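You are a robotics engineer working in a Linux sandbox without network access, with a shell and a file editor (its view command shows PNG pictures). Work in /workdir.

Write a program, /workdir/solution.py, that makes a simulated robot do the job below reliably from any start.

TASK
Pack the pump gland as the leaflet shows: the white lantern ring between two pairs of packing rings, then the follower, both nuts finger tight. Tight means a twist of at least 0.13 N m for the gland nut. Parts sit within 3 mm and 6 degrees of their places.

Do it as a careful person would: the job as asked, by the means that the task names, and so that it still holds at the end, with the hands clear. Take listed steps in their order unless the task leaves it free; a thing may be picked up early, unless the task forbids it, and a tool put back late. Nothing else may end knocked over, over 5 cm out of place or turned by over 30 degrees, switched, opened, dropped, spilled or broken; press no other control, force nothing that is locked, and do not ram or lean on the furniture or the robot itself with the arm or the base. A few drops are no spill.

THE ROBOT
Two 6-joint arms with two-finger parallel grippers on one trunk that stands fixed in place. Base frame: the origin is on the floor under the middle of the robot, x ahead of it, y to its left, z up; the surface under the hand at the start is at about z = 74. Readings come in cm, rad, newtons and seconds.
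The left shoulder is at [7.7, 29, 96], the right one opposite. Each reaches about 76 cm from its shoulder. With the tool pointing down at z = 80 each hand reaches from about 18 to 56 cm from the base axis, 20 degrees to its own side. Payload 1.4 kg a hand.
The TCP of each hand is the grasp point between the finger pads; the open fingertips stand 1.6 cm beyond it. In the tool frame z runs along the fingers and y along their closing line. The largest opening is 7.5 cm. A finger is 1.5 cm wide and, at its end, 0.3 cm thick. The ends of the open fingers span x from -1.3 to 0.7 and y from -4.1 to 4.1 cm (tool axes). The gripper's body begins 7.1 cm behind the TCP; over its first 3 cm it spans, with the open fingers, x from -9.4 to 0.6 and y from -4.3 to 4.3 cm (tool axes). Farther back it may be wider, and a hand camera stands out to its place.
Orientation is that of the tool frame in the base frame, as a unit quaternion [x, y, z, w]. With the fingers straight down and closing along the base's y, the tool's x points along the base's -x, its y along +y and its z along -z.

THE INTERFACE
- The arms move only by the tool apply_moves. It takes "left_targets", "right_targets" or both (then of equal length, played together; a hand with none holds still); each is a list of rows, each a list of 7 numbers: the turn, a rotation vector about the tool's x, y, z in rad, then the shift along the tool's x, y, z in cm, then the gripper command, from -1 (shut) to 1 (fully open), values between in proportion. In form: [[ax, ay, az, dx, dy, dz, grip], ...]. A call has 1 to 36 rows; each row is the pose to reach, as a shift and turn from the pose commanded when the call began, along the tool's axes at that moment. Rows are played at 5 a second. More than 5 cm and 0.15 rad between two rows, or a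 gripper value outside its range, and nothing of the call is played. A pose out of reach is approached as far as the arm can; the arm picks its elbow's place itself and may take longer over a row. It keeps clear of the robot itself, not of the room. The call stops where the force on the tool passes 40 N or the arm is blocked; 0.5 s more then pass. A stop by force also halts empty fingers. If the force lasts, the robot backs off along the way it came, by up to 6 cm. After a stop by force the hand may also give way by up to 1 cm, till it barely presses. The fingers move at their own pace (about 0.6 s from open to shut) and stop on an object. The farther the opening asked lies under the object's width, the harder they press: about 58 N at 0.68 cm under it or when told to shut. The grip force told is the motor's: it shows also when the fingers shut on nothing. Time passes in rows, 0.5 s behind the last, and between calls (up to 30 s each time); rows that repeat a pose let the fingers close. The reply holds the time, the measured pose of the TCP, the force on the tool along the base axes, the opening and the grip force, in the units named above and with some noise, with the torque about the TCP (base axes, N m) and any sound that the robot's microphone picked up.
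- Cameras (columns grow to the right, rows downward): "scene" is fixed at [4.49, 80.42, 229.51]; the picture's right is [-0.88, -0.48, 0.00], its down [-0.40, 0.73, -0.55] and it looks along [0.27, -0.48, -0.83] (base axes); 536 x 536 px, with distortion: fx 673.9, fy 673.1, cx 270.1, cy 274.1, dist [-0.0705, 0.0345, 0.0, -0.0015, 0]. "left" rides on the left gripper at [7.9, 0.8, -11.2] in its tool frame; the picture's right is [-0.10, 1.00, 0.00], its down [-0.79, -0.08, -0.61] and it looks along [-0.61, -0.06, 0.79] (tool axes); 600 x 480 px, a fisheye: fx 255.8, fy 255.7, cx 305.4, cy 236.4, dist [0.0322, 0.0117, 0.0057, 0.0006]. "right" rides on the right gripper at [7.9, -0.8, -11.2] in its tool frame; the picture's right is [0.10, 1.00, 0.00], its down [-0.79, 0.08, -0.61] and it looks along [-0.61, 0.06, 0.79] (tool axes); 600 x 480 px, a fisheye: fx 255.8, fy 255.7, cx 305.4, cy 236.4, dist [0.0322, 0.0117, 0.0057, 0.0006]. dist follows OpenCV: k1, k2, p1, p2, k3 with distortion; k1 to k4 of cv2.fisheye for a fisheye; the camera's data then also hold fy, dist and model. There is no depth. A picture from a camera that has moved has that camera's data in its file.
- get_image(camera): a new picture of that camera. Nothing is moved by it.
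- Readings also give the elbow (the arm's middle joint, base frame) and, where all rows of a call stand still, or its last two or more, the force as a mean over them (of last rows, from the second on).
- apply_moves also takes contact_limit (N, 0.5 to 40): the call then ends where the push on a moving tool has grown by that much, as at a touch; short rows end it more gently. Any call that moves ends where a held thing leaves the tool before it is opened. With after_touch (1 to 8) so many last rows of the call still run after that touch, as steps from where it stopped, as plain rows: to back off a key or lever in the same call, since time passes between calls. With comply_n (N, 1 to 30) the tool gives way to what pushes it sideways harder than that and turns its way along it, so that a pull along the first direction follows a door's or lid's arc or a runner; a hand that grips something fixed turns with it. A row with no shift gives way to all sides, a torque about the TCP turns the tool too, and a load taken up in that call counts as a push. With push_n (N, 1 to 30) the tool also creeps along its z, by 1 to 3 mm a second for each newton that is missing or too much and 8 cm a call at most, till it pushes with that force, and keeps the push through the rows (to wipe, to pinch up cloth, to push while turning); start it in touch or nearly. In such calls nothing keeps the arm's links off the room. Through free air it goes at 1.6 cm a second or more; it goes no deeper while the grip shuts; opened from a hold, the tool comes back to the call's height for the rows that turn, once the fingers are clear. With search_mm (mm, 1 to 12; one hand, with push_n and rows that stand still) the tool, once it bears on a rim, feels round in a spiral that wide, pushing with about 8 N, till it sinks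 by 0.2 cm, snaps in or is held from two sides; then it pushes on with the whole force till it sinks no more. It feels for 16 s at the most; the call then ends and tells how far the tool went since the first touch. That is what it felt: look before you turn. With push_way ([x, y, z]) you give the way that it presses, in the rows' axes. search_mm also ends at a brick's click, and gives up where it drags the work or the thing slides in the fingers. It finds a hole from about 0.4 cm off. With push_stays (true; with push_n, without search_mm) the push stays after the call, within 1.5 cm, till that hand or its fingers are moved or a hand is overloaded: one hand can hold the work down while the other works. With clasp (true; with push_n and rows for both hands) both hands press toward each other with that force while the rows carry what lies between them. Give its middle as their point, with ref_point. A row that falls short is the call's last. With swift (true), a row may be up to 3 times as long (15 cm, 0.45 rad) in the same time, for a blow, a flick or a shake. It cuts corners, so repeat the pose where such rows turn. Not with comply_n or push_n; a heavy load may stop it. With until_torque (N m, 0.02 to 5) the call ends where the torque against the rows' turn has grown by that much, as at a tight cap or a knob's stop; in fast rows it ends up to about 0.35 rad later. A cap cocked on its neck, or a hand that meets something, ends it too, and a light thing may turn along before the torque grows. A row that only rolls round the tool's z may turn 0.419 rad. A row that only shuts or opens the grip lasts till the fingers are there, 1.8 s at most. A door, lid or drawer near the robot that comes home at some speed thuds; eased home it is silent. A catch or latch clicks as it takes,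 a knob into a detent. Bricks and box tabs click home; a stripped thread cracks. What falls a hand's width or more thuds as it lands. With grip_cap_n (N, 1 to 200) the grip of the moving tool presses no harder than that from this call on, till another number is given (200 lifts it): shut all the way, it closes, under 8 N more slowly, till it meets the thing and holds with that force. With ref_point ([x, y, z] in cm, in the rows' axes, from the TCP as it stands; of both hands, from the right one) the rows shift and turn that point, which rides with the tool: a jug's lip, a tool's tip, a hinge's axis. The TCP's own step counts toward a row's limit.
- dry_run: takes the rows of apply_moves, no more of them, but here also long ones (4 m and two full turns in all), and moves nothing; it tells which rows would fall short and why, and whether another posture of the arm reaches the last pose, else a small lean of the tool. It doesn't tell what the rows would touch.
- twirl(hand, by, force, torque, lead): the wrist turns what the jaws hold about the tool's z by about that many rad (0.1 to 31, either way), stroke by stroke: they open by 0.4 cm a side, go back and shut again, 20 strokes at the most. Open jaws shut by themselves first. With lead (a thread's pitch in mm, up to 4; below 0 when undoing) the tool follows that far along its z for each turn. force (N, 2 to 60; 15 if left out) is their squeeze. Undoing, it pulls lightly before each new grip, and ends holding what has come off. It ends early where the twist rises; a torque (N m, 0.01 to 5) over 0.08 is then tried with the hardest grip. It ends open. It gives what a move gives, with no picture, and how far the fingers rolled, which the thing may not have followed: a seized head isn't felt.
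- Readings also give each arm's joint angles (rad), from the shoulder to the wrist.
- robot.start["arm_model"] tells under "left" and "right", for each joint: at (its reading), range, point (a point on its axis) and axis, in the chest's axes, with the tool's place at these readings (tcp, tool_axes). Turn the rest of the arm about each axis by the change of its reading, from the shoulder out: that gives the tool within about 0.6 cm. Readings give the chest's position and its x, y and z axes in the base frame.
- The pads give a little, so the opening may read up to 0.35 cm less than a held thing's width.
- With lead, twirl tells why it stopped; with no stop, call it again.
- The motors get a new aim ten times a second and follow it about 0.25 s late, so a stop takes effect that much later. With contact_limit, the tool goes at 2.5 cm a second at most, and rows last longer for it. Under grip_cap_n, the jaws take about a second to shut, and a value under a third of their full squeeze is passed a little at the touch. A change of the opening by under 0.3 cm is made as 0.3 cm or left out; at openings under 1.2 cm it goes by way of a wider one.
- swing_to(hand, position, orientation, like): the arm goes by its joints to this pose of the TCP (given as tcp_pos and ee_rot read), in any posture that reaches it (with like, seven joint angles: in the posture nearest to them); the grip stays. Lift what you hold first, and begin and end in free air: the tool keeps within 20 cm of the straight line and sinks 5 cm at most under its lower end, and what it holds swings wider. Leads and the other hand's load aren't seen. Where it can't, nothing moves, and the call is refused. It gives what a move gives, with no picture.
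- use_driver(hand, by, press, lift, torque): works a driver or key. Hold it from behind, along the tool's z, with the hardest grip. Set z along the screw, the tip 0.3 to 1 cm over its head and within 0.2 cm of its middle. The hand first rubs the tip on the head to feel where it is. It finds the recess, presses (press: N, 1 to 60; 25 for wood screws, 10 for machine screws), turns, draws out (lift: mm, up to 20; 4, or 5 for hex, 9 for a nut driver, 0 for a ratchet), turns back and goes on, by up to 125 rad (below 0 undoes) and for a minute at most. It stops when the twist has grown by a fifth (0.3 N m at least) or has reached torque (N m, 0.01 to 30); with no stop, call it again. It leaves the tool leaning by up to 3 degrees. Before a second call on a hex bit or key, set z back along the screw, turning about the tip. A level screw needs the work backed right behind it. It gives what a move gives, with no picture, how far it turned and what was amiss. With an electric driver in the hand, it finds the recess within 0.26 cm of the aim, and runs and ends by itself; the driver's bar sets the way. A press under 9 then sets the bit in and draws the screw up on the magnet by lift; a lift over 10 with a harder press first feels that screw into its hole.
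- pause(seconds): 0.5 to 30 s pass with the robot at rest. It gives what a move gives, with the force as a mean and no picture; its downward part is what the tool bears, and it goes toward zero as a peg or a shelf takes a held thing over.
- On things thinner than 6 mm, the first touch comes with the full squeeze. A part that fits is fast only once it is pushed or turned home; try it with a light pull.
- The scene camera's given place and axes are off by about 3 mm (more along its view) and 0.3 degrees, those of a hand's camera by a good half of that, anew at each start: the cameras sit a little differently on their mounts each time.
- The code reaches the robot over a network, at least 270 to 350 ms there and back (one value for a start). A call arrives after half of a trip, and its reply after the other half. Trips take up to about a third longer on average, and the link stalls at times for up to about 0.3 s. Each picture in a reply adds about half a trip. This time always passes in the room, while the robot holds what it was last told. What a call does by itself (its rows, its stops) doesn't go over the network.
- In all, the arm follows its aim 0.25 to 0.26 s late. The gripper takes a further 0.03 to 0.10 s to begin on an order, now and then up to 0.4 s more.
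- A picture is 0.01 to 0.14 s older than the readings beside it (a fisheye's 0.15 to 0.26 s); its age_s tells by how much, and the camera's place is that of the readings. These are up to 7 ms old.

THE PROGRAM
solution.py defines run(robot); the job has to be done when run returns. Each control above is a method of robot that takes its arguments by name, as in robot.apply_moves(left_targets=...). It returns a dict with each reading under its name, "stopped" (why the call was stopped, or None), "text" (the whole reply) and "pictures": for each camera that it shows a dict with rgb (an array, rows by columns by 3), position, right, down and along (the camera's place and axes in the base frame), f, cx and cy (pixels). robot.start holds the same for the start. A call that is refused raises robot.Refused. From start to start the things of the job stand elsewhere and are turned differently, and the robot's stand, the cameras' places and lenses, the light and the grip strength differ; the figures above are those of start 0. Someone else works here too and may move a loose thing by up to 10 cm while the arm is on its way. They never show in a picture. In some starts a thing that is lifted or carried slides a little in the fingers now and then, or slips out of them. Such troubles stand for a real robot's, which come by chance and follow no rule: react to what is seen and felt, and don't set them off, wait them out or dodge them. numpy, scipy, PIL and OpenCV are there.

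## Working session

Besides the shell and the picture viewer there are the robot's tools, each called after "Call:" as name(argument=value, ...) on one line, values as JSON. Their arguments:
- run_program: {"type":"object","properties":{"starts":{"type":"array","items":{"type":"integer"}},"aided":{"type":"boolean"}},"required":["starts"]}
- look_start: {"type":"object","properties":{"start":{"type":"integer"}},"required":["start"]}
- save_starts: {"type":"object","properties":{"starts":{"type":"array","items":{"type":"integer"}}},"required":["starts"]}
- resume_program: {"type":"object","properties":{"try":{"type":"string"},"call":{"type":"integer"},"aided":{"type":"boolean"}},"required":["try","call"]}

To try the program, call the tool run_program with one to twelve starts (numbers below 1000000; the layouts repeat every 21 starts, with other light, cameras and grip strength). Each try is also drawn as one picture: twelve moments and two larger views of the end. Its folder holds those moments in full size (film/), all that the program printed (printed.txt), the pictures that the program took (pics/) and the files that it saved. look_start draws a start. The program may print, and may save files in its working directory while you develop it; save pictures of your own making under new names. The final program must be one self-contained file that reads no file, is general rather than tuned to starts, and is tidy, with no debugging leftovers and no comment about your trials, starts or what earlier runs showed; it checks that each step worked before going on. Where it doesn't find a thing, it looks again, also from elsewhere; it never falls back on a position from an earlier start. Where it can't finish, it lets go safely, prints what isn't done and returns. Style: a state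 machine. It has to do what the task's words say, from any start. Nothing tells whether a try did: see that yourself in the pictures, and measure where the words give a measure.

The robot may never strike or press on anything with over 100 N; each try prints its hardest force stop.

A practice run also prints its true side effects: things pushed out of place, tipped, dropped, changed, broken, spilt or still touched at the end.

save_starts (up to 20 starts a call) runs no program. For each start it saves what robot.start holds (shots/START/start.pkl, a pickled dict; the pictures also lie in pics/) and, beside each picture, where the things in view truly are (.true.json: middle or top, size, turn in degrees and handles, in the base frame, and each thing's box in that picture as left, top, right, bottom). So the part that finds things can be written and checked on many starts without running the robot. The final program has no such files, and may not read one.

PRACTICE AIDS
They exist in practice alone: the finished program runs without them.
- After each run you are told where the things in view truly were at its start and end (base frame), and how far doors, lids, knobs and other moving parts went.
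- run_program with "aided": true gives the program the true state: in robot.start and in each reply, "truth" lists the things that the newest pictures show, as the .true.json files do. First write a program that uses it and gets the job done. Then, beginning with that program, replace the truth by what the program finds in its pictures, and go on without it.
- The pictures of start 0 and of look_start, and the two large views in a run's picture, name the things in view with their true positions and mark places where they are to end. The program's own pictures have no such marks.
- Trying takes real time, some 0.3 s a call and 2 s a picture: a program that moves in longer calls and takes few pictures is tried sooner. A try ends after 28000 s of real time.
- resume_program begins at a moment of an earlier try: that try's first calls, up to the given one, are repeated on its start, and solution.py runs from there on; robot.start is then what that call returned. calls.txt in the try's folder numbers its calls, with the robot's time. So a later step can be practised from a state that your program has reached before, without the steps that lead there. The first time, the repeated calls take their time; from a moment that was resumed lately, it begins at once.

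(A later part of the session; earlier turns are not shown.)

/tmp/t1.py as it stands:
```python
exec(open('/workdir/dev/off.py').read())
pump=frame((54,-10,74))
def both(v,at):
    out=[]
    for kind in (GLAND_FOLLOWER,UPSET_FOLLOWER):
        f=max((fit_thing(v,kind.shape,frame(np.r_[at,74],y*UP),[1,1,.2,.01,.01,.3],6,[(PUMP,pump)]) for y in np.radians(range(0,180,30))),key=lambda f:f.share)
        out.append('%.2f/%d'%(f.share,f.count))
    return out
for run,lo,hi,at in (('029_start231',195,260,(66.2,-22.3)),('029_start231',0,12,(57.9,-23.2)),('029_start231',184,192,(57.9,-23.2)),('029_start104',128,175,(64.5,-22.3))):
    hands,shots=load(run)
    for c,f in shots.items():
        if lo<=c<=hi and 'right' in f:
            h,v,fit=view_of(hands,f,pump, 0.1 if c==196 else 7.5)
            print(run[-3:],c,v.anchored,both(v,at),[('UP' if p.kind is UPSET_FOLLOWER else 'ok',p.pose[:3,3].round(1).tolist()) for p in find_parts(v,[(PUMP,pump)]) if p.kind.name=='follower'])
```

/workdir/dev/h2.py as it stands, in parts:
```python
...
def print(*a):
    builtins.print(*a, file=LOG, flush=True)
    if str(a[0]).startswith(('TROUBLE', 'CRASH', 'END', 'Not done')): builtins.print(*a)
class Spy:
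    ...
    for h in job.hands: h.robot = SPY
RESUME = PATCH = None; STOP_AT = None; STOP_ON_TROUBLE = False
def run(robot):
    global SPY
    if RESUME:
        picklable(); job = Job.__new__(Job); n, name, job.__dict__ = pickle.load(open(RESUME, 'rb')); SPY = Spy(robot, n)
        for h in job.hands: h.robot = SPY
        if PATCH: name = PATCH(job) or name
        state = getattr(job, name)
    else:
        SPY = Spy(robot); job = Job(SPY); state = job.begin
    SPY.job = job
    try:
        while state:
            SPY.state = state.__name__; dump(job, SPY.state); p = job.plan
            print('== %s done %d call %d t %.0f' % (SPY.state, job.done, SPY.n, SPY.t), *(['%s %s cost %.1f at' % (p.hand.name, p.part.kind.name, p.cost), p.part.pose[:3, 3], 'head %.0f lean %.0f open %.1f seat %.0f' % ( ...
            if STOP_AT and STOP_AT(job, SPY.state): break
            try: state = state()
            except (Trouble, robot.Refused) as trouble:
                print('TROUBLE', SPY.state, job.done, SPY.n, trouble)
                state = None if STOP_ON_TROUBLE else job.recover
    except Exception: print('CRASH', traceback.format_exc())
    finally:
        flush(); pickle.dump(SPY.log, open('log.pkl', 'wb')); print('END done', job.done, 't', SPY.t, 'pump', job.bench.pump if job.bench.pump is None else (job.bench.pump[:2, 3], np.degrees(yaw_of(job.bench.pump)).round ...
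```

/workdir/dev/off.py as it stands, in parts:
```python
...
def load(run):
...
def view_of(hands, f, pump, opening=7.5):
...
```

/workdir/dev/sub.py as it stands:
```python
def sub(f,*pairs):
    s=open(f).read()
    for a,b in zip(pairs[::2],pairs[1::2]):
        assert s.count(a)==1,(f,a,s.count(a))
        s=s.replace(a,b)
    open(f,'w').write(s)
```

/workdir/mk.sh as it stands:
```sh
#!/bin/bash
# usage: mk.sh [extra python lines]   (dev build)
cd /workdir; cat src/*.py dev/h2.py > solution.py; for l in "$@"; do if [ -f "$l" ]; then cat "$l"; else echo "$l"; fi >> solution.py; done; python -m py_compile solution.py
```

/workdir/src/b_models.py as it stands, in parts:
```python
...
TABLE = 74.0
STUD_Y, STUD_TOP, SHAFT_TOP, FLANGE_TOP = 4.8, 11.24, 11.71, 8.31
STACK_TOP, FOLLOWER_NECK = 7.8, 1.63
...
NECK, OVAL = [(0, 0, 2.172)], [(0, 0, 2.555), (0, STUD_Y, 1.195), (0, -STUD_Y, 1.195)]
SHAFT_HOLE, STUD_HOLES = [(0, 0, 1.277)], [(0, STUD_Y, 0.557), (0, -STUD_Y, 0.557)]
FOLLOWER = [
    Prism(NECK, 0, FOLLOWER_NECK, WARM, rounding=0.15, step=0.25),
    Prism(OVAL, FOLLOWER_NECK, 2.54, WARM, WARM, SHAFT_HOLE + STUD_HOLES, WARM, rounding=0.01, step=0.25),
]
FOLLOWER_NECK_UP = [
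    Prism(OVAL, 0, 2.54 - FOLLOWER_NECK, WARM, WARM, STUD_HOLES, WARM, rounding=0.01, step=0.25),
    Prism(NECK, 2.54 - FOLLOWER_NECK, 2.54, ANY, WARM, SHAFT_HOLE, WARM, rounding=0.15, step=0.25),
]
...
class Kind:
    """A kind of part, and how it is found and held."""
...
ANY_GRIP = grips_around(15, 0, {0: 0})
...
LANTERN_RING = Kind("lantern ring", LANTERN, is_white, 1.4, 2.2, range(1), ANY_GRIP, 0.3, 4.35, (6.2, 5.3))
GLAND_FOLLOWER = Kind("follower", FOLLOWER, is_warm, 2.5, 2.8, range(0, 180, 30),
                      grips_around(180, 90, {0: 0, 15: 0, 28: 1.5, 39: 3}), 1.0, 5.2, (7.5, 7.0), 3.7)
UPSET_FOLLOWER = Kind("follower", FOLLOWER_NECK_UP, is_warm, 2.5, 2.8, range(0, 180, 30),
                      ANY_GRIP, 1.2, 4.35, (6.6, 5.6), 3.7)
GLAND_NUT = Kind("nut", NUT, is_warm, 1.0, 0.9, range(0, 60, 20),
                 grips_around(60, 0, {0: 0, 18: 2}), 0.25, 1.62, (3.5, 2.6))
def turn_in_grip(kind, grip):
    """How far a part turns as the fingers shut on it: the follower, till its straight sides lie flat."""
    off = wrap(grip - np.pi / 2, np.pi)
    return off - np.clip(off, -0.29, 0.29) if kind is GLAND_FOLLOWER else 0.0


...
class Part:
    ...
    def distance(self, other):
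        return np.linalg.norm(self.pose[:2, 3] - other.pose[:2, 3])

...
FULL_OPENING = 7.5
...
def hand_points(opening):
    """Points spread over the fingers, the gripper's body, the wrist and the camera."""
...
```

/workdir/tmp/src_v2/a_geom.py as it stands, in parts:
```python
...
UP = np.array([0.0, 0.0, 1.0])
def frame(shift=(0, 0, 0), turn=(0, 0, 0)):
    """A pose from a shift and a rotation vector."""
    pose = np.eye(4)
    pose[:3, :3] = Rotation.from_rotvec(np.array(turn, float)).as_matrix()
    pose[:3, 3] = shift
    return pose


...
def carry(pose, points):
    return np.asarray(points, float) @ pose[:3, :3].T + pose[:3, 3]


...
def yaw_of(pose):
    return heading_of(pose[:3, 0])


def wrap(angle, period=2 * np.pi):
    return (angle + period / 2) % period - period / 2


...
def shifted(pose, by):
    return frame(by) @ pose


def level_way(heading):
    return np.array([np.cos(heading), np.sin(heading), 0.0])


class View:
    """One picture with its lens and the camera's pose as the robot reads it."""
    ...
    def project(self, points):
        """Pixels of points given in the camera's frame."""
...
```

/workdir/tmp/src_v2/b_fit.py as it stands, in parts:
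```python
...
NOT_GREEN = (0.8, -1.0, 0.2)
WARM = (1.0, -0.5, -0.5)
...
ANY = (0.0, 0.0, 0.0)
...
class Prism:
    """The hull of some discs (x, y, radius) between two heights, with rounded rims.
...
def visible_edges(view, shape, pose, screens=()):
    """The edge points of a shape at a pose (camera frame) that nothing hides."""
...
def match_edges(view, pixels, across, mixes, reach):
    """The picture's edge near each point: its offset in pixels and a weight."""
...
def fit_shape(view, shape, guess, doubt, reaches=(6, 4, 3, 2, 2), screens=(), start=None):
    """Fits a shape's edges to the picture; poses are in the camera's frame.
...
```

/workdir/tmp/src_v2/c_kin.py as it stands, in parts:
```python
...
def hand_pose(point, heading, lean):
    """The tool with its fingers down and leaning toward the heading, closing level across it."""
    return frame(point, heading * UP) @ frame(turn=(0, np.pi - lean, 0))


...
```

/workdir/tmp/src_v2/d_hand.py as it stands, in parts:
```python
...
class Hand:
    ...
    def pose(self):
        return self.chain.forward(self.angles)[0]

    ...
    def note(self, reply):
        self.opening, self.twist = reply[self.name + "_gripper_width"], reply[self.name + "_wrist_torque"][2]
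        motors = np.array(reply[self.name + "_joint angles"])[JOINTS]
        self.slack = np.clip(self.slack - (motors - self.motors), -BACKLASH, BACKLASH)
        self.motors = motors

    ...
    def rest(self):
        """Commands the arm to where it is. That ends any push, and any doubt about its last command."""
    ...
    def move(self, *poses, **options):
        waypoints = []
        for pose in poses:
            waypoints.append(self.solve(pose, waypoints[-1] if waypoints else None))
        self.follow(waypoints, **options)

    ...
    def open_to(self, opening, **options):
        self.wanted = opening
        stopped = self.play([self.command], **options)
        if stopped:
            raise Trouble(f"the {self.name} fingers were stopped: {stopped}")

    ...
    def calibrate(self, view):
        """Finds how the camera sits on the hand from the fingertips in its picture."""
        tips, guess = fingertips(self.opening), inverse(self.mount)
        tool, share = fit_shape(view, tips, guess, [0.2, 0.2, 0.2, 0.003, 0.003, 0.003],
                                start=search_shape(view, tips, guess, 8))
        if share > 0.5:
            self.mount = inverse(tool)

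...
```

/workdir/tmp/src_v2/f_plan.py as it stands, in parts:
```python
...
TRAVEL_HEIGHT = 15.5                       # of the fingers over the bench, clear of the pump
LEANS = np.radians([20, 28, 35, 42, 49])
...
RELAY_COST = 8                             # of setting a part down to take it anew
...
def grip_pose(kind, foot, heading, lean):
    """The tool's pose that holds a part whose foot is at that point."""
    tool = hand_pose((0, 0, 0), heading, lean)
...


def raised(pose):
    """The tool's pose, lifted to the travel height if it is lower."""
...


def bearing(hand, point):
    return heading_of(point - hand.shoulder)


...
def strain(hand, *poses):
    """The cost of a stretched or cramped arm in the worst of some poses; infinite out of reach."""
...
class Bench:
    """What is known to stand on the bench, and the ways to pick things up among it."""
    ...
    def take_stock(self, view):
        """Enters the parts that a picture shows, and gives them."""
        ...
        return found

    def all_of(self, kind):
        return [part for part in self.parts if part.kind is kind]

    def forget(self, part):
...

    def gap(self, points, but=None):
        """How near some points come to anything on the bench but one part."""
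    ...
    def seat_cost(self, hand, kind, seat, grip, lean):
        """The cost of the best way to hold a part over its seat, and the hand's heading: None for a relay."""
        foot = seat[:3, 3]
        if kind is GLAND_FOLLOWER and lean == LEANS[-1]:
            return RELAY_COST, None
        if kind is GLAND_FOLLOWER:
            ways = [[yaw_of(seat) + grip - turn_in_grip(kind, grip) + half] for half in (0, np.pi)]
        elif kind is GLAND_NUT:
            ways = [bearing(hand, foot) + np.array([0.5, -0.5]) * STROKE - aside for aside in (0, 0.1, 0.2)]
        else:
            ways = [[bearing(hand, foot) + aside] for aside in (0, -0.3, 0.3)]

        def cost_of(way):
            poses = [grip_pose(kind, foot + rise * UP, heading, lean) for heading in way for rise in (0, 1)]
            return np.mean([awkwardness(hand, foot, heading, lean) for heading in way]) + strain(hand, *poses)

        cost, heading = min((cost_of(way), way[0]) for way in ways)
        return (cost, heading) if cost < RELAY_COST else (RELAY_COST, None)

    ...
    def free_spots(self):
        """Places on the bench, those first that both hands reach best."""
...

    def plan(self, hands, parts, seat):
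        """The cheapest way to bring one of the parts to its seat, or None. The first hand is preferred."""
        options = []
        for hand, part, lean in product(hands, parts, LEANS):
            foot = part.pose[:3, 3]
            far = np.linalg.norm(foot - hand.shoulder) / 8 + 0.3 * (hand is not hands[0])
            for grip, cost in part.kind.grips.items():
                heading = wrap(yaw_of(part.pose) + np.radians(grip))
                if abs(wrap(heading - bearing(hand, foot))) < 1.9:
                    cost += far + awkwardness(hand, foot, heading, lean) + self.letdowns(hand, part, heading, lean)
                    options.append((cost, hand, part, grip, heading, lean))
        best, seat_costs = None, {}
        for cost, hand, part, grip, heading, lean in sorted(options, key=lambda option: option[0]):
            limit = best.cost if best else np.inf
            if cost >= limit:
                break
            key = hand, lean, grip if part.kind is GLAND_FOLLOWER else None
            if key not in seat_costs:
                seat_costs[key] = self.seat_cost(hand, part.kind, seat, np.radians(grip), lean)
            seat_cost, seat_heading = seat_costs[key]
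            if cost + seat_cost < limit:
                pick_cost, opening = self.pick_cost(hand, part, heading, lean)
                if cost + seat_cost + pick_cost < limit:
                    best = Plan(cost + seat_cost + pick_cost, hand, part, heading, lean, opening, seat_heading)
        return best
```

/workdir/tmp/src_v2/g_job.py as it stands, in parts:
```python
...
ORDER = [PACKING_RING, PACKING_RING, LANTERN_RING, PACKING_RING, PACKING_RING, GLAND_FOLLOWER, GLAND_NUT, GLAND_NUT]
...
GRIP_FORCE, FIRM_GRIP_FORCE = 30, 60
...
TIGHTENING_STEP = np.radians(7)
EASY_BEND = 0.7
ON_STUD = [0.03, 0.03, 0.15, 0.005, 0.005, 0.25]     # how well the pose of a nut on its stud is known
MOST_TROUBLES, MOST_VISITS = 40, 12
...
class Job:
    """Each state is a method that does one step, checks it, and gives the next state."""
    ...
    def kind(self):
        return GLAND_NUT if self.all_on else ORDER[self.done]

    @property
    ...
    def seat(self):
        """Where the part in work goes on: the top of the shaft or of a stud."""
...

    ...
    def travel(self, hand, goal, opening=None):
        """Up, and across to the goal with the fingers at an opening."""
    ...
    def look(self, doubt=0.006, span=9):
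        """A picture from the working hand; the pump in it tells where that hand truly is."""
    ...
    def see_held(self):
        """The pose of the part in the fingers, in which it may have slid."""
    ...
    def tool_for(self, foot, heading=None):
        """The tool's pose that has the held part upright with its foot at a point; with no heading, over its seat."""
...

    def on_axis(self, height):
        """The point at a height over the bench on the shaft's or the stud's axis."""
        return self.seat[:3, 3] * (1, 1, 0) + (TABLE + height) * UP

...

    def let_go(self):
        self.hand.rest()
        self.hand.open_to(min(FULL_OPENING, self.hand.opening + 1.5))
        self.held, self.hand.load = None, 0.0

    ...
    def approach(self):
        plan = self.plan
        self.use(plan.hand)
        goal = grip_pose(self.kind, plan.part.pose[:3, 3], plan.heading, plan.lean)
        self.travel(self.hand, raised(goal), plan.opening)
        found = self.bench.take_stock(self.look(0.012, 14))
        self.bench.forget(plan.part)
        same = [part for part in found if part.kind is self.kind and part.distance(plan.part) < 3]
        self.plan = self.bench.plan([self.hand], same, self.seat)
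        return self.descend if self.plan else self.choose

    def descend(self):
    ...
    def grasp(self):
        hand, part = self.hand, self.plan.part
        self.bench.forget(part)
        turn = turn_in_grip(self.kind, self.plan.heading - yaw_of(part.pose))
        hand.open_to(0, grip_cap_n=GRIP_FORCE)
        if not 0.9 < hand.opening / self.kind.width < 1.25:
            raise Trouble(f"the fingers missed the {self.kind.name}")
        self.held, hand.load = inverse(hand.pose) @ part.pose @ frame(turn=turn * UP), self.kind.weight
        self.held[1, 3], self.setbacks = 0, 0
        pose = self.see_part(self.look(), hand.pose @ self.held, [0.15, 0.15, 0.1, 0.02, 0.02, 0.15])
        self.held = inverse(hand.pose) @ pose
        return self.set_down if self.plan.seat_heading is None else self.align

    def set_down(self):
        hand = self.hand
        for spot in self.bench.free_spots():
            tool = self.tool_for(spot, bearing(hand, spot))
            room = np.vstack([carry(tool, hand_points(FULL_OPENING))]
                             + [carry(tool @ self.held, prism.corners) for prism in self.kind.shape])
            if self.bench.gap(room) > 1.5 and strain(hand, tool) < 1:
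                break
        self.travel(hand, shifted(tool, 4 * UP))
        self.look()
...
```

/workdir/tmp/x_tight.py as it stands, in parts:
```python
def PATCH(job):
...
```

View /workdir/tmp/f.png

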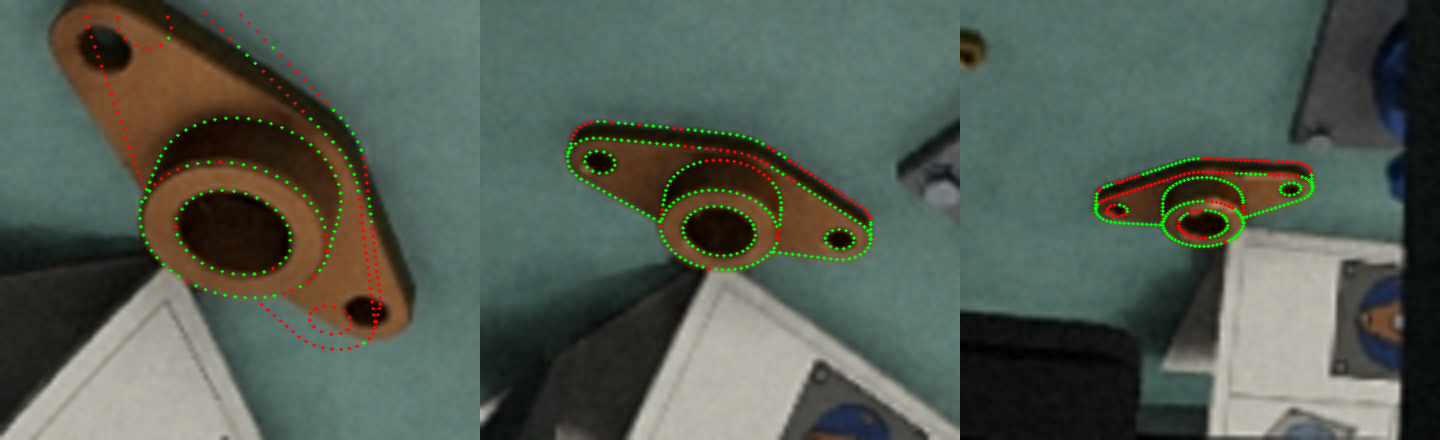

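```bash
cd /workdir && python - <<'EOF'
exec(open('dev/sub.py').read())
sub('src/b_models.py',
"""UPSET_FOLLOWER = Kind("follower", FOLLOWER_NECK_UP, is_warm, 2.5, 2.8, range(0, 180, 30),
                      ANY_GRIP, 1.2, 4.35, (6.6, 5.6), 3.7)""",
"""UPSET_FOLLOWER = Kind("follower", FOLLOWER_NECK_UP, is_warm, 2.5, 2.8, range(0, 180, 12),
                      ANY_GRIP, 1.2, 4.35, (6.6, 5.6), 3.7)""",
"""GLAND_FOLLOWER = Kind("follower", FOLLOWER, is_warm, 2.5, 2.8, range(0, 180, 30),""",
"""GLAND_FOLLOWER = Kind("follower", FOLLOWER, is_warm, 2.5, 2.8, range(0, 180, 20),""",
"Prism(OVAL, 0, 2.54 - FOLLOWER_NECK, WARM, WARM,", "Prism(OVAL, 0, 2.54 - FOLLOWER_NECK, NOT_GREEN, WARM,")
sub('src/f_plan.py',
"""def bearing(hand, point):""",
"""def can_tip_over(kind, grip, lean):
    \"\"\"Whether this is a follower that lies neck up, held so that the hand can stand it on one end.\"\"\"
    return kind is UPSET_FOLLOWER and lean == LEANS[-1] and abs(wrap(grip, np.pi)) > 1.15


def bearing(hand, point):""",
"""        foot = seat[:3, 3]
        if kind is GLAND_FOLLOWER and lean == LEANS[-1]:
""",
"""        foot = seat[:3, 3]
        if kind is UPSET_FOLLOWER:
            return 3 * abs(np.cos(grip)) if can_tip_over(kind, grip, lean) else RELAY_COST, None
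        if kind is GLAND_FOLLOWER and lean == LEANS[-1]:
""",
"            key = hand, lean, grip if part.kind is GLAND_FOLLOWER else None\n",
"            key = hand, lean, part.kind, grip if part.kind in (GLAND_FOLLOWER, UPSET_FOLLOWER) else None\n",
"        return [part for part in self.parts if part.kind is kind]\n",
"        return [part for part in self.parts if part.kind.name == kind.name]\n")
sub('src/g_job.py',
"""        return GLAND_NUT if self.all_on else ORDER[self.done]
""",
"""        if self.plan and self.plan.part.kind is UPSET_FOLLOWER:
            return UPSET_FOLLOWER
        return GLAND_NUT if self.all_on else ORDER[self.done]
""",
"""        goal = grip_pose(self.kind, plan.part.pose[:3, 3], plan.heading, plan.lean)
        self.travel(self.hand, raised(goal), plan.opening)
        found = self.bench.take_stock(self.look(0.012, 14))
        self.bench.forget(plan.part)
        same = [part for part in found if part.kind is self.kind and part.distance(plan.part) < 3]
        self.plan = self.bench.plan([self.hand], same, self.seat)
        return self.descend if self.plan else self.choose
""",
"""        back = 20 * max(0, plan.lean - 0.55) * level_way(plan.heading)      # keeps the part in a leaning hand's view
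        goal = grip_pose(self.kind, plan.part.pose[:3, 3] - back, plan.heading, plan.lean)
        self.travel(self.hand, raised(goal), plan.opening)
        found = self.bench.take_stock(self.look(0.012, 14))
        self.bench.forget(plan.part)
        same = [part for part in found if part.kind.name == self.kind.name and part.distance(plan.part) < 3]
        self.plan = self.bench.plan([self.hand], same, self.seat)
        if self.plan:
            return self.descend
        self.bench.failed.append(plan)
        return self.choose
""",
"""        turn = turn_in_grip(self.kind, self.plan.heading - yaw_of(part.pose))
        hand.open_to(0, grip_cap_n=GRIP_FORCE)
""",
"""        grip = self.plan.heading - yaw_of(part.pose)
        turn = turn_in_grip(self.kind, grip)
        hand.open_to(0, grip_cap_n=FIRM_GRIP_FORCE if self.kind is UPSET_FOLLOWER else GRIP_FORCE)
""",
"""        return self.set_down if self.plan.seat_heading is None else self.align

    def set_down(self):
        hand = self.hand
        for spot in self.bench.free_spots():
            tool = self.tool_for(spot, bearing(hand, spot))
            room = np.vstack([carry(tool, hand_points(FULL_OPENING))]
                             + [carry(tool @ self.held, prism.corners) for prism in self.kind.shape])
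            if self.bench.gap(room) > 1.5 and strain(hand, tool) < 1:
                break
""",
"""        if can_tip_over(self.kind, grip, self.plan.lean):
            return self.tip_over
        return self.set_down if self.plan.seat_heading is None else self.align

    def tip_over(self):
        \"\"\"Stands the follower on one end, a little past upright, from where it sinks onto its neck.\"\"\"
        hand = self.hand
        for spot, aside in product(self.bench.free_spots(), (1.75, -1.75)):
            tool = hand_pose(spot, bearing(hand, spot) + aside, -TIPPING_LEAN)
            tool = shifted(tool, (TABLE + 0.3 - self.outline(tool)[:, 2].min()) * UP)
            away = tool @ frame(-7 * UP)
            room = np.vstack([carry(pose, hand_points(FULL_OPENING)) for pose in (tool, away)]) * (1, 1, 0) + TABLE * UP
            if self.bench.gap(room) > 3 and strain(hand, tool, away) < 1:
                break
        upright = hand_pose(spot + (TRAVEL_HEIGHT + 4) * UP, bearing(hand, spot), LEANS[0])
        self.travel(hand, upright)
        self.travel(hand, shifted(tool, 4 * UP))
        self.see_held()
        hand.move(shifted(tool, UP), tool, pace=0.3, free=False)
        self.let_go(FULL_OPENING)
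        hand.move(away, pace=0.3, free=False)
        self.travel(hand, upright)
        self.bench.take_stock(self.look(0.012, 14))
        return self.choose

    def set_down(self):
        hand = self.hand
        for spot in self.bench.free_spots():
            tool = self.tool_for(spot, bearing(hand, spot))
            room = np.r_[carry(tool, hand_points(FULL_OPENING)), self.outline(tool)]
            if self.bench.gap(room) > 1.5 and strain(hand, tool) < 1:
                break
""",
"""    def on_axis(self, height):""",
"""    def outline(self, tool):
        \"\"\"The corners of the held part with the tool at a pose.\"\"\"
        return carry(tool @ self.held, np.vstack([prism.corners for prism in self.kind.shape]))

    def on_axis(self, height):""",
"""    def let_go(self):
        self.hand.rest()
        self.hand.open_to(min(FULL_OPENING, self.hand.opening + 1.5))
""",
"""    def let_go(self, by=1.5):
        self.hand.rest()
        self.hand.open_to(min(FULL_OPENING, self.hand.opening + by))
""",
"EASY_BEND = 0.7\n", "TIPPING_LEAN = np.radians(55)\nEASY_BEND = 0.7\n")
EOF
python /tmp/t1.py | head -9; cat dev/lg.sh; cat > /tmp/t3.py <<'EOF'
exec(open('/workdir/dev/off.py').read())
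import time
pump=frame((54,-10,74))
hands,shots=load('029_start231'); b=Bench(); b.pump=pump
for c in (3,7,11,196,198,206,214,222):
    h,v,fit=view_of(hands,shots[c],pump,0.1 if c==196 else 7.5); b.take_stock(v)
b.parts=[p for p in b.parts if p.kind in (UPSET_FOLLOWER,GLAND_NUT)]
print([(p.kind.name,p.pose[:2,3]) for p in b.parts]); print(cv2.convexHull(np.float32(b.leaflet))[:,0].round(0)[::3].tolist())
t=time.time(); p=b.plan(list(hands.values()),b.all_of(GLAND_FOLLOWER),pump@frame(SHAFT_TOP*UP)); print(time.time()-t, p and (p.cost,p.hand.name,np.degrees(p.heading),np.degrees(p.lean),p.opening))
EOF
python /tmp/t3.py
```

```text
231 196 True ['0.21/229', '0.51/265'] []
231 198 True ['0.28/233', '0.75/287'] [('UP', [66.0, -22.4, 74.0])]
231 206 True ['0.34/252', '0.67/300'] [('UP', [66.2, -22.4, 74.0])]
231 214 True ['0.30/245', '0.82/300'] [('UP', [66.2, -22.4, 74.0])]
231 222 True ['0.32/250', '0.80/299'] [('UP', [66.2, -22.4, 73.9])]
231 230 True ['0.30/229', '0.73/269'] []
231 238 True ['0.40/253', '0.65/299'] [('UP', [66.0, -22.4, 74.0])]
231 246 True ['0.31/245', '0.90/299'] [('UP', [66.2, -22.4, 74.0])]
231 254 True ['0.32/250', '0.81/299'] [('UP', [66.1, -22.4, 74.0])]
#!/bin/bash
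# lg.sh run pattern [n lines] [-w]
if [ "$4" = "-w" ]; then sed -n "/$2/,\$p" /workdir/runs/$1/dev.txt | head -${3:-40} | cut -c1-190; else sed -n "/$2/,\$p" /workdir/runs/$1/dev.txt | grep -v "^      want" | head -${3:-40} | sed 's/ off \[[^]]*\]//; s/ T \[[^]]*\]//'| cut -c1-170; fi
[('follower', array([ 66.16, -22.36])), ('nut', array([ 60.55, -41.51])), ('nut', array([ 56. , -34.7]))]
[[80.0, 27.0], [75.0, 24.0], [75.0, 21.0], [70.0, -17.0], [71.0, -20.0]]
0.1292262077331543 (np.float64(16.46290245285794), 'right', np.float64(1.6100196821521884), np.float64(42.0), 6.6)
```

```bash
cd /workdir && python - <<'EOF'
exec(open('dev/sub.py').read())
sub('dev/h2.py',
"""    else:
        SPY = Spy(robot); job = Job(SPY); state = job.begin
""",
"""    elif FRESH:
        SPY = Spy(robot, FRESH[2]); SPY.start = pickle.load(open('/workdir/shots/%d/start.pkl' % FRESH[0], 'rb')); job = Job(SPY); job.done = FRESH[1]
        for h in job.hands:
            h.calibrate(View(SPY.start['pictures'][h.name])); h.note(robot.start); h.asked = None; h.rest()
        state = job.locate_pump
    else:
        SPY = Spy(robot); job = Job(SPY); state = job.begin
""", "RESUME = PATCH = None;", "RESUME = PATCH = FRESH = None;")
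EOF
./mk.sh "FRESH=(231,5,196)" "MOST_TROUBLES=6" "STOP_AT=lambda j,s: j.done==6"
```

```text
(no output)
```

Call:
resume_program(try="029_start231", call=196, aided=true)

```text
start 231: the program ran to its end; ended at 556 s after 99 calls; force stops 0; side effects: none; picture: runs/031_start231/film.png
truly, at the start (base frame, cm): packing ring middle [53.3, 3.2, 74.5], turned -96.0 degrees; packing ring middle [38.3, 6.1, 74.5], turned -100.0 degrees; lantern ring middle [53.1, 12.6, 74.7], turned -92.0 degrees; packing ring middle [64.9, 2.2, 74.5], turned -87.0 degrees; packing ring middle [46.3, 27.6, 74.5], turned -90.0 degrees; gland follower middle [57.9, -23.2, 75.3], turned -81.0 degrees; gland nut middle [56.1, -34.6, 74.5], turned -100.0 degrees; gland nut middle [60.7, -41.4, 74.5], turned -109.0 degrees
truly, at the end (base frame, cm): packing ring middle [54.0, -10.0, 81.2], turned -98.0 degrees; gland follower middle [54.0, -10.0, 83.0], turned 90.0 degrees; gland nut middle [56.1, -34.6, 74.5], turned -100.0 degrees; gland nut middle [60.7, -41.4, 74.5], turned -109.0 degrees; leaflet middle [81.4, -0.5, 87.3], turned -97.0 degrees
END done 6 t 555.4 pump (array([ 54.07, -10.42]), np.float64(-1.1))
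```

```bash
cd /workdir && grep -v "^      want" runs/031_start231/dev.txt | grep "^==\|TRUE\|TROUBLE\|thud\|sound" | sed 's/ off \[[^]]*\]//; s/ T \[[^]]*\]//' | cut -c1-170 | head -50; ls runs/031_start231 | grep "^o_" | tr '\n' ' '
```

```text
== locate_pump done 5 call 198 t 353
== choose done 5 call 204 t 367
== search done 5 call 204 t 367
== choose done 5 call 208 t 378
== search done 5 call 208 t 378
== choose done 5 call 212 t 388
== search done 5 call 212 t 388
== choose done 5 call 216 t 397
== approach done 5 call 216 t 397
== descend done 5 call 218 t 403 right follower cost 18.1 at [ 66.2  -22.7   73.57] head 15 lean 42 open 5.6 seat nan
      part 0.76/293 [ 12.16 -12.09  -0.75] tilt [-1.6 -0.8] yaw 16.1 inhand [ 4.1  -0.05  5.04] TRUE [66.2, -22.3, 75.3] -73.0 180
      part 0.62/294 [ 12.16 -12.04  -0.86] tilt [-1.5 -0.9] yaw 16.2 inhand [1.63 0.3  3.08] TRUE [66.2, -22.3, 75.3] -73.0 180
      part 0.61/294 [ 12.18 -12.06  -0.72] tilt [-1.7 -1.1] yaw 16.2 inhand [ 1.31 -0.03  2.58] TRUE [66.2, -22.3, 75.3] -73.0 180
== grasp done 5 call 226 t 418
      part 0.57/294 [ 12.17 -12.    -0.7 ] tilt [-1.7 -0.7] yaw 15.2 inhand [1.32 0.07 2.56] TRUE [66.1, -22.2, 75.3] -73.0 180
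== set_down done 5 call 228 t 420
== choose done 5 call 234 t 433
== approach done 5 call 234 t 433
== descend done 5 call 237 t 440 right follower cost 7.7 at [ 38.43 -10.19  74.06] head -52 lean 49 open 6.6 seat nan
      part 0.59/255 [-15.7    1.47   0.17] tilt [-0.8 -1.9] yaw 39.5 inhand [4.37 0.87 3.34] TRUE [38.3, -10.0, 75.3] -51.0 180
      part 0.48/256 [-15.83   1.42   0.02] tilt [-0.5 -1.7] yaw 39.9 inhand [ 2.14 -0.41  2.81] TRUE [38.3, -10.0, 75.3] -51.0 180
      part 0.45/256 [-15.86   1.5    0.17] tilt [-1.1 -2.5] yaw 39.8 inhand [ 1.48 -0.01  2.43] TRUE [38.3, -10.0, 75.3] -51.0 180
== grasp done 5 call 246 t 461
      part 0.43/256 [-15.75   1.47   0.15] tilt [-1.5 -2.4] yaw 39.6 inhand [1.45 0.11 2.52] TRUE [38.4, -10.0, 75.3] -51.0 180
== tip_over done 5 call 248 t 463
      part 0.49/255 [-13.77  -2.9   10.03] tilt [-37.3  40.7] yaw -138.2 inhand [1.43 0.07 2.57] TRUE [39.5, -12.0, 83.7] -59.0 75
== choose done 5 call 259 t 492
== approach done 5 call 259 t 492
== descend done 5 call 261 t 499 right follower cost 6.8 at [ 36.73 -10.27  73.99] head -37 lean 35 open 7.5 seat 434
      part 0.84/210 [-17.33  -0.18  -0.11] tilt [0.1 0.7] yaw 68.7 inhand [ 3.18 -0.24  5.2 ] TRUE [36.6, -10.2, 75.3] -21.0 0
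      part 0.83/216 [-17.27  -0.19  -0.13] tilt [-0.1  1. ] yaw 69.0 inhand [ 1.56 -0.04  2.94] TRUE [36.6, -10.2, 75.3] -21.0 0
      part 0.70/219 [-17.31  -0.21  -0.07] tilt [-0.   0.9] yaw 69.1 inhand [1.1  0.11 2.42] TRUE [36.6, -10.2, 75.3] -21.0 0
== grasp done 5 call 270 t 515
      part 0.69/219 [-17.3   -0.3   -0.11] tilt [-0.   1.3] yaw 69.0 inhand [ 1.08 -0.02  2.5 ] TRUE [36.6, -10.2, 75.3] -21.0 0
== align done 5 call 272 t 517
      part 0.77/218 [ 0.4  -0.84 14.87] tilt [0.4 0.7] yaw 179.0 inhand [1.13 0.01 2.42] TRUE [54.4, -10.8, 90.2] 89.0 1
      part 0.76/218 [-0.2   0.07 12.08] tilt [0.9 0.5] yaw -180.0 inhand [1.14 0.01 2.4 ] TRUE [53.8, -9.9, 87.4] 90.0 1
      part 0.79/218 [ 0.01 -0.21 12.2 ] tilt [0.8 0.5] yaw 179.7 inhand [1.14 0.01 2.39] TRUE [54.0, -10.2, 87.5] 90.0 1
      part 0.77/218 [ 0.06 -0.11 12.32] tilt [0.7 0.3] yaw 179.8 inhand [1.15 0.01 2.38] TRUE [54.1, -10.1, 87.6] 90.0 0
== thread_shaft done 5 call 284 t 538
      part 0.75/218 [-0.05 -0.03 10.62] tilt [2.  0.3] yaw 179.9 inhand [1.14 0.01 2.39] TRUE [54.0, -10.0, 85.9] 90.0 2
== thread_studs done 5 call 286 t 543
      part 0.85/219 [-0.04  0.02  9.56] tilt [0.3 0.2] yaw -179.9 inhand [1.12 0.02 2.43] TRUE [53.9, -10.0, 84.9] 90.0 1
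      part 0.79/179 [-0.   -0.04  8.69] tilt [0.5 0.5] yaw -180.0 inhand [1.13 0.01 2.4 ] TRUE [54.0, -10.0, 84.0] 90.0 1
== seat_follower done 5 call 290 t 548
      part 0.87/147 [ 0.05 -0.03  7.78] tilt [ 0.3 -0.2] yaw 180.0 inhand [1.16 0.   2.38] TRUE [54.0, -10.0, 83.1] 90.0 0
== choose done 6 call 295 t 555
o_200_locate_pump.jpg o_204_locate_pump.jpg o_208_search.jpg o_212_search.jpg o_216_search.jpg o_218_approach.jpg o_221_descend.jpg o_223_descend.jpg o_226_descend.jpg o_228_grasp.jpg o_231_set_down.jpg o_237_approach.jpg o_240_descend.jpg o_242_descend.jpg o_246_descend.jpg o_248_grasp.jpg o_252_tip_over.jpg o_259_tip_over.jpg o_261_approach.jpg o_264_descend.jpg o_266_descend.jpg o_270_descend.jpg o_272_grasp.jpg o_275_align.jpg o_277_align.jpg o_281_align.jpg o_284_align.jpg o_286_thread_shaft.jpg o_288_thread_studs.jpg o_290_thread_studs.jpg o_292_seat_follower.jpg 
```

View /workdir/runs/031_start231/film.png

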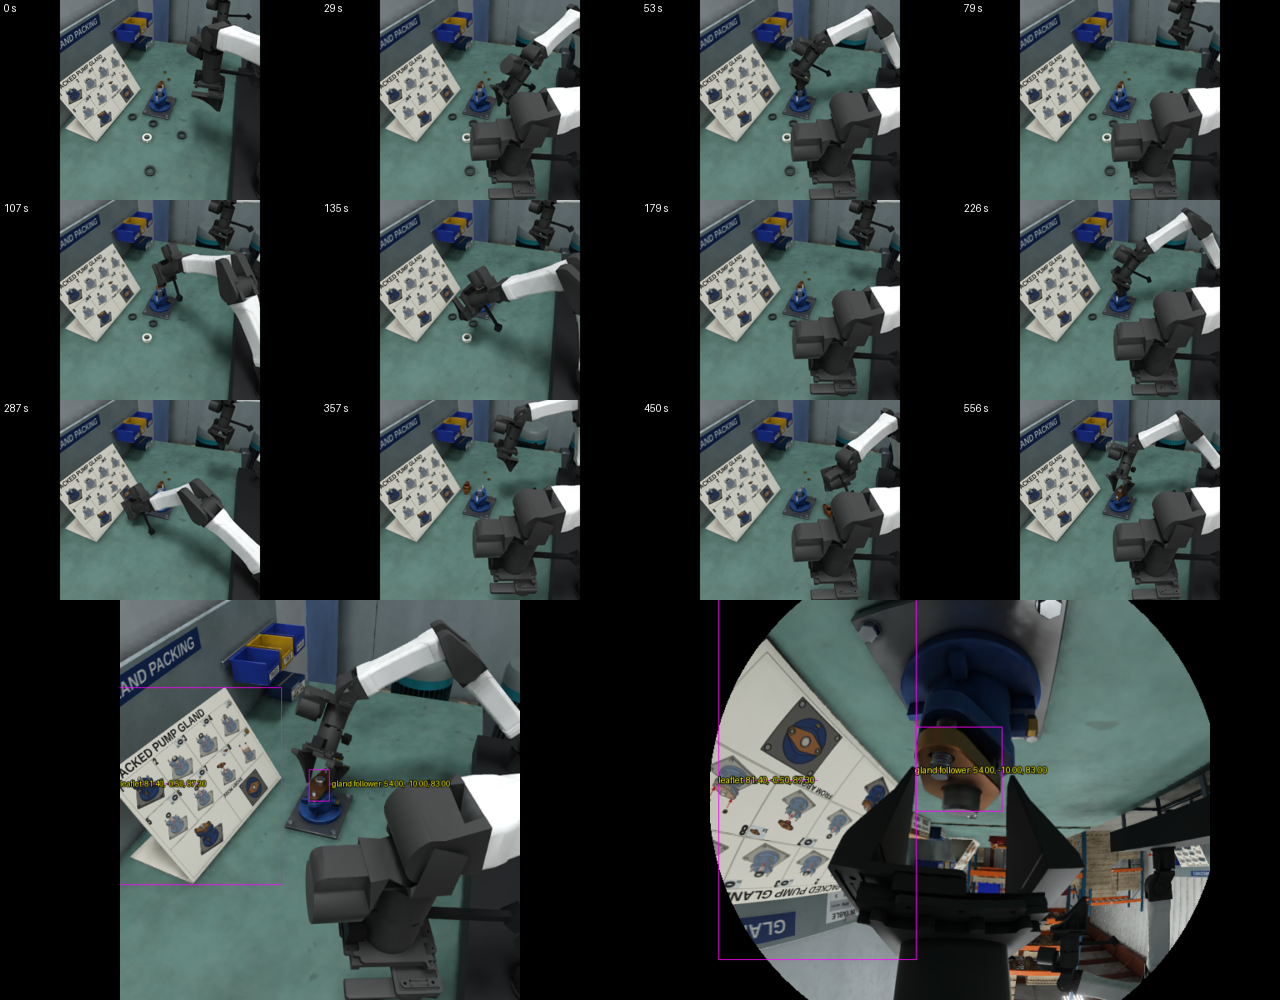

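```bash
cd /workdir && cat > dev/ups.py <<'EOF'
exec(open('/workdir/dev/off.py').read())
def cases(run, ns):
    for n in ns:
        d=pickle.load(open(f'/workdir/runs/{run}/v_{n:03d}.pkl','rb')); v=View(d['picture']); v.eye=d['eye']; v.blocked=v.unlit
        fs=[f for f in d['fits'] if 'FOLLOWER_NECK_UP' in f[0]]
        yield n,v,max(fs,key=lambda f:f[2])[1]
def overlay(v,shape,pose,sc=3,w=170,h=130):
    u0=v.project(carry(pose,[0,0,1])).astype(int); a,b=u0[0]-w//2,max(0,u0[1]-h//2-15)
    im=cv2.resize((255*(v.rgb[b:b+h,a:a+w,::-1]/255)**.7).astype(np.uint8),None,fx=sc,fy=sc,interpolation=cv2.INTER_CUBIC)
    pts,pix,ac,mx=visible_edges(v,shape,pose); off,ws=match_edges(v,pix,ac,mx,2)
    for u,o,ww in zip(pix,off,ws): cv2.circle(im,tuple(np.rint((u-(a,b)+.5)*sc*16-8).astype(int)),18,(0,255,0) if abs(o)<.9 and ww>.2 else (0,0,255) if ww>.2 else (255,80,0),-1,cv2.LINE_AA,4)
    return im
EOF
python - <<'EOF'
exec(open('/workdir/dev/ups.py').read())
ims=[overlay(v,FOLLOWER_NECK_UP,p) for n,v,p in cases('031_start231',(226,228,240,246,248,252))]
cv2.imwrite('/workdir/tmp/f.png',np.vstack([np.hstack(ims[:3]),np.hstack(ims[3:])]))
EOF
```

```text
(no output)
```

View /workdir/tmp/f.png

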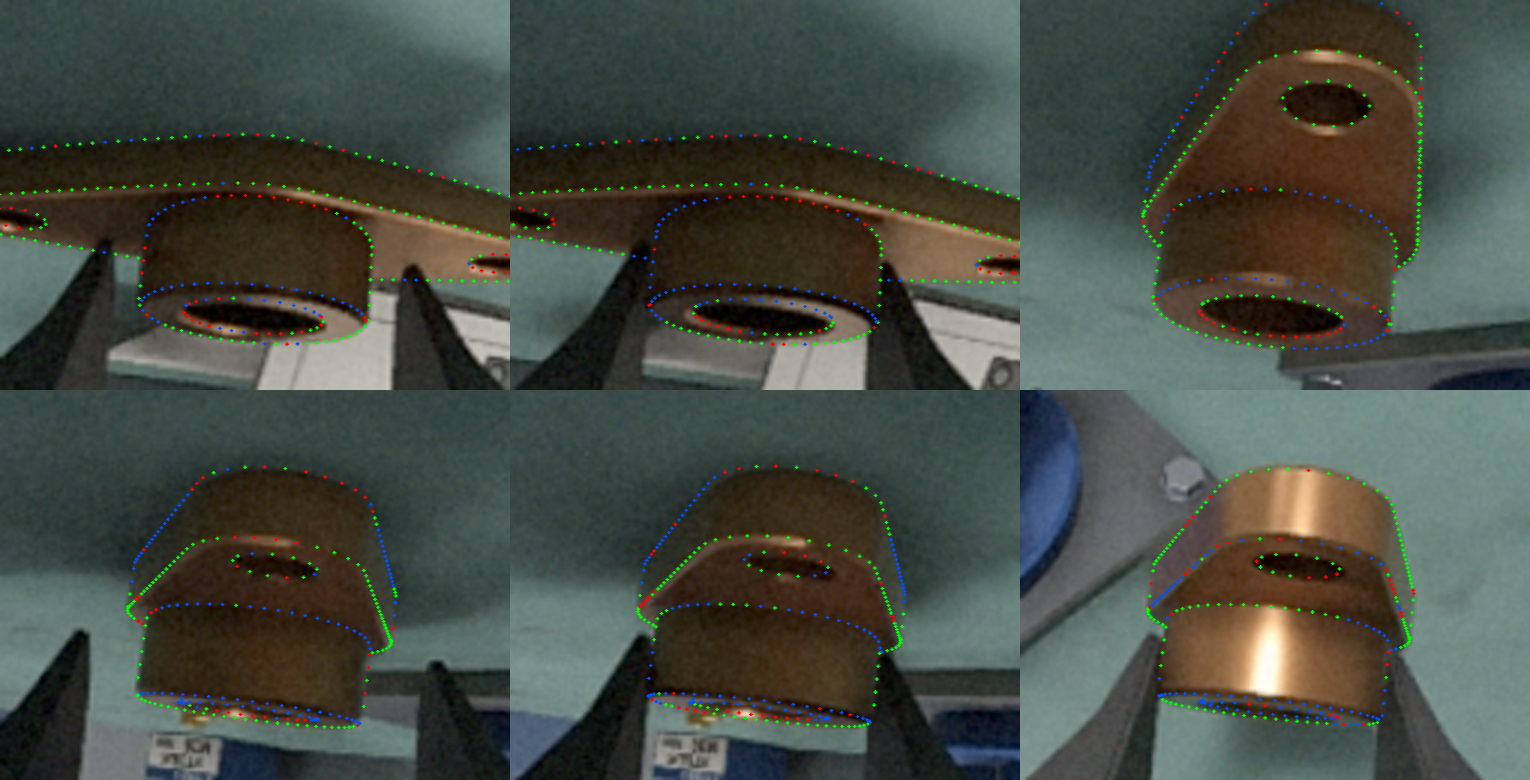

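```bash
cd /workdir && cat > /tmp/t4.py <<'EOF'
exec(open('/workdir/dev/ups.py').read())
C=list(cases('031_start231',(216,218,221,226,228,237,240,242,246,248,252)))
U=[]
for n in (259,261,264,266,270):
    d=pickle.load(open(f'/workdir/runs/031_start231/v_{n:03d}.pkl','rb')); v=View(d['picture']); v.blocked=v.unlit
    U.append((n,v,max([f for f in d['fits'] if 'FOLLOWER' in f[0]],key=lambda f:f[2])[1]))
H=2.54-FOLLOWER_NECK
def M(o1=NOT_GREEN,c1=WARM,c2=WARM,hole=WARM,foot=True,step=.25,f1=True,r=.15):
    return [Prism(OVAL,0,H,o1,c1,STUD_HOLES,WARM,rounding=.01,step=.25,foot=f1),Prism(NECK,H,2.54,ANY,c2,SHAFT_HOLE,hole,rounding=r,step=step,foot=foot)]
for name,m in dict(now=M(),a=M(foot=False,c2=None),b=M(foot=False,c2=None,hole=None),c=M(foot=False,c2=None,hole=None,f1=False),d=M(foot=False,c2=None,step=.4,f1=False),e=M(foot=False,c2=None,hole=None,f1=False,c1=ANY),f=M(foot=False,c2=None,hole=None,f1=False,o1=WARM)).items():
    s=lambda S:' '.join('%.2f'%fit_shape(v,m,p,[.3,.3,.15,.01,.01,.1])[1] for n,v,p in S)
    print(name.ljust(4),s(C),'| upright',s(U))
EOF
python /tmp/t4.py
```

```text
now  0.69 0.88 0.77 0.61 0.57 0.86 0.59 0.47 0.45 0.45 0.51 | upright 0.39 0.22 0.17 0.11 0.12
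a    0.66 0.91 0.79 0.70 0.67 0.84 0.70 0.57 0.55 0.52 0.56 | upright 0.43 0.27 0.23 0.14 0.12
b    0.65 0.90 0.87 0.79 0.72 0.82 0.73 0.61 0.63 0.57 0.67 | upright 0.48 0.27 0.16 0.11 0.09
c    0.69 0.93 0.95 0.84 0.79 0.93 0.85 0.74 0.80 0.76 0.60 | upright 0.45 0.21 0.15 0.15 0.14
d    0.68 0.94 0.85 0.76 0.70 0.95 0.84 0.69 0.69 0.66 0.52 | upright 0.42 0.27 0.20 0.11 0.11
e    0.92 0.93 0.94 0.80 0.77 0.92 0.85 0.63 0.73 0.72 0.72 | upright 0.51 0.27 0.17 0.11 0.14
f    0.68 0.93 0.95 0.86 0.81 0.93 0.86 0.75 0.79 0.78 0.62 | upright 0.45 0.21 0.18 0.16 0.21
```

```bash
cd /workdir && python - <<'EOF'
exec(open('dev/sub.py').read())
sub('src/b_models.py',
"""SHAFT_HOLE, STUD_HOLES = [(0, 0, 1.277)], [(0, STUD_Y, 0.557), (0, -STUD_Y, 0.557)]
""", """STUD_HOLES = [(0, STUD_Y, 0.557), (0, -STUD_Y, 0.557)]
""",
"SHAFT_HOLE + STUD_HOLES", "[(0, 0, 1.277)] + STUD_HOLES",
"""    Prism(OVAL, 0, 2.54 - FOLLOWER_NECK, NOT_GREEN, WARM, STUD_HOLES, WARM, rounding=0.01, step=0.25),
    Prism(NECK, 2.54 - FOLLOWER_NECK, 2.54, ANY, WARM, SHAFT_HOLE, WARM, rounding=0.15, step=0.25),
""",
"""    Prism(OVAL, 0, 2.54 - FOLLOWER_NECK, WARM, WARM, STUD_HOLES, WARM, rounding=0.01, foot=False, step=0.25),
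    Prism(NECK, 2.54 - FOLLOWER_NECK, 2.54, ANY, rounding=0.15, foot=False, step=0.25),
""")
EOF
cat > dev/flip.py <<'EOF'
# dev: upset the follower at random spots, let the program turn it back
CYCLES = [0]; RNG = np.random.default_rng()
_can = can_tip_over
def can_tip_over(kind, grip, lean): return _can(UPSET_FOLLOWER if kind is GLAND_FOLLOWER else kind, grip, lean)
_seat = Bench.seat_cost
def seat_cost(self, hand, kind, seat, grip, lean): return _seat(self, hand, UPSET_FOLLOWER if kind is GLAND_FOLLOWER else kind, seat, grip, lean)
Bench.seat_cost = seat_cost
_spots = Bench.free_spots
def free_spots(self):
    if SPY.job.kind is GLAND_FOLLOWER and SPY.state == 'tip_over':
        c = np.array([RNG.uniform(36, 62), RNG.uniform(-44, -22), TABLE]); return sorted(_spots(self), key=lambda s: np.linalg.norm(s - c))
    return _spots(self)
Bench.free_spots = free_spots
_tip = Job.tip_over
def tip_over(self):
    k = self.kind; r = _tip(self); CYCLES[0] += 1
    SPY.robot.get_image(camera='scene')
    print('END tip', 'back' if k is UPSET_FOLLOWER else 'dev ', [(t['centre'], t['yaw'], t['tilt']) for t in SPY.truth if 'follower' in t['name'] and 'centre' in t], [p.kind is UPSET_FOLLOWER for p in self.bench.all_of(GLAND_FOLLOWER)])
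    return r
Job.tip_over = tip_over
_begin = Job.begin
def begin(self):
    self.done = 5; return _begin(self)
Job.begin = begin
STOP_AT = lambda j, s: CYCLES[0] >= 6
MOST_TROUBLES = 8
EOF
sed -i "s/SPY.robot.get_image(camera='scene')/pass/" dev/flip.py; ./mk.sh dev/flip.py
```

```text
(no output)
```

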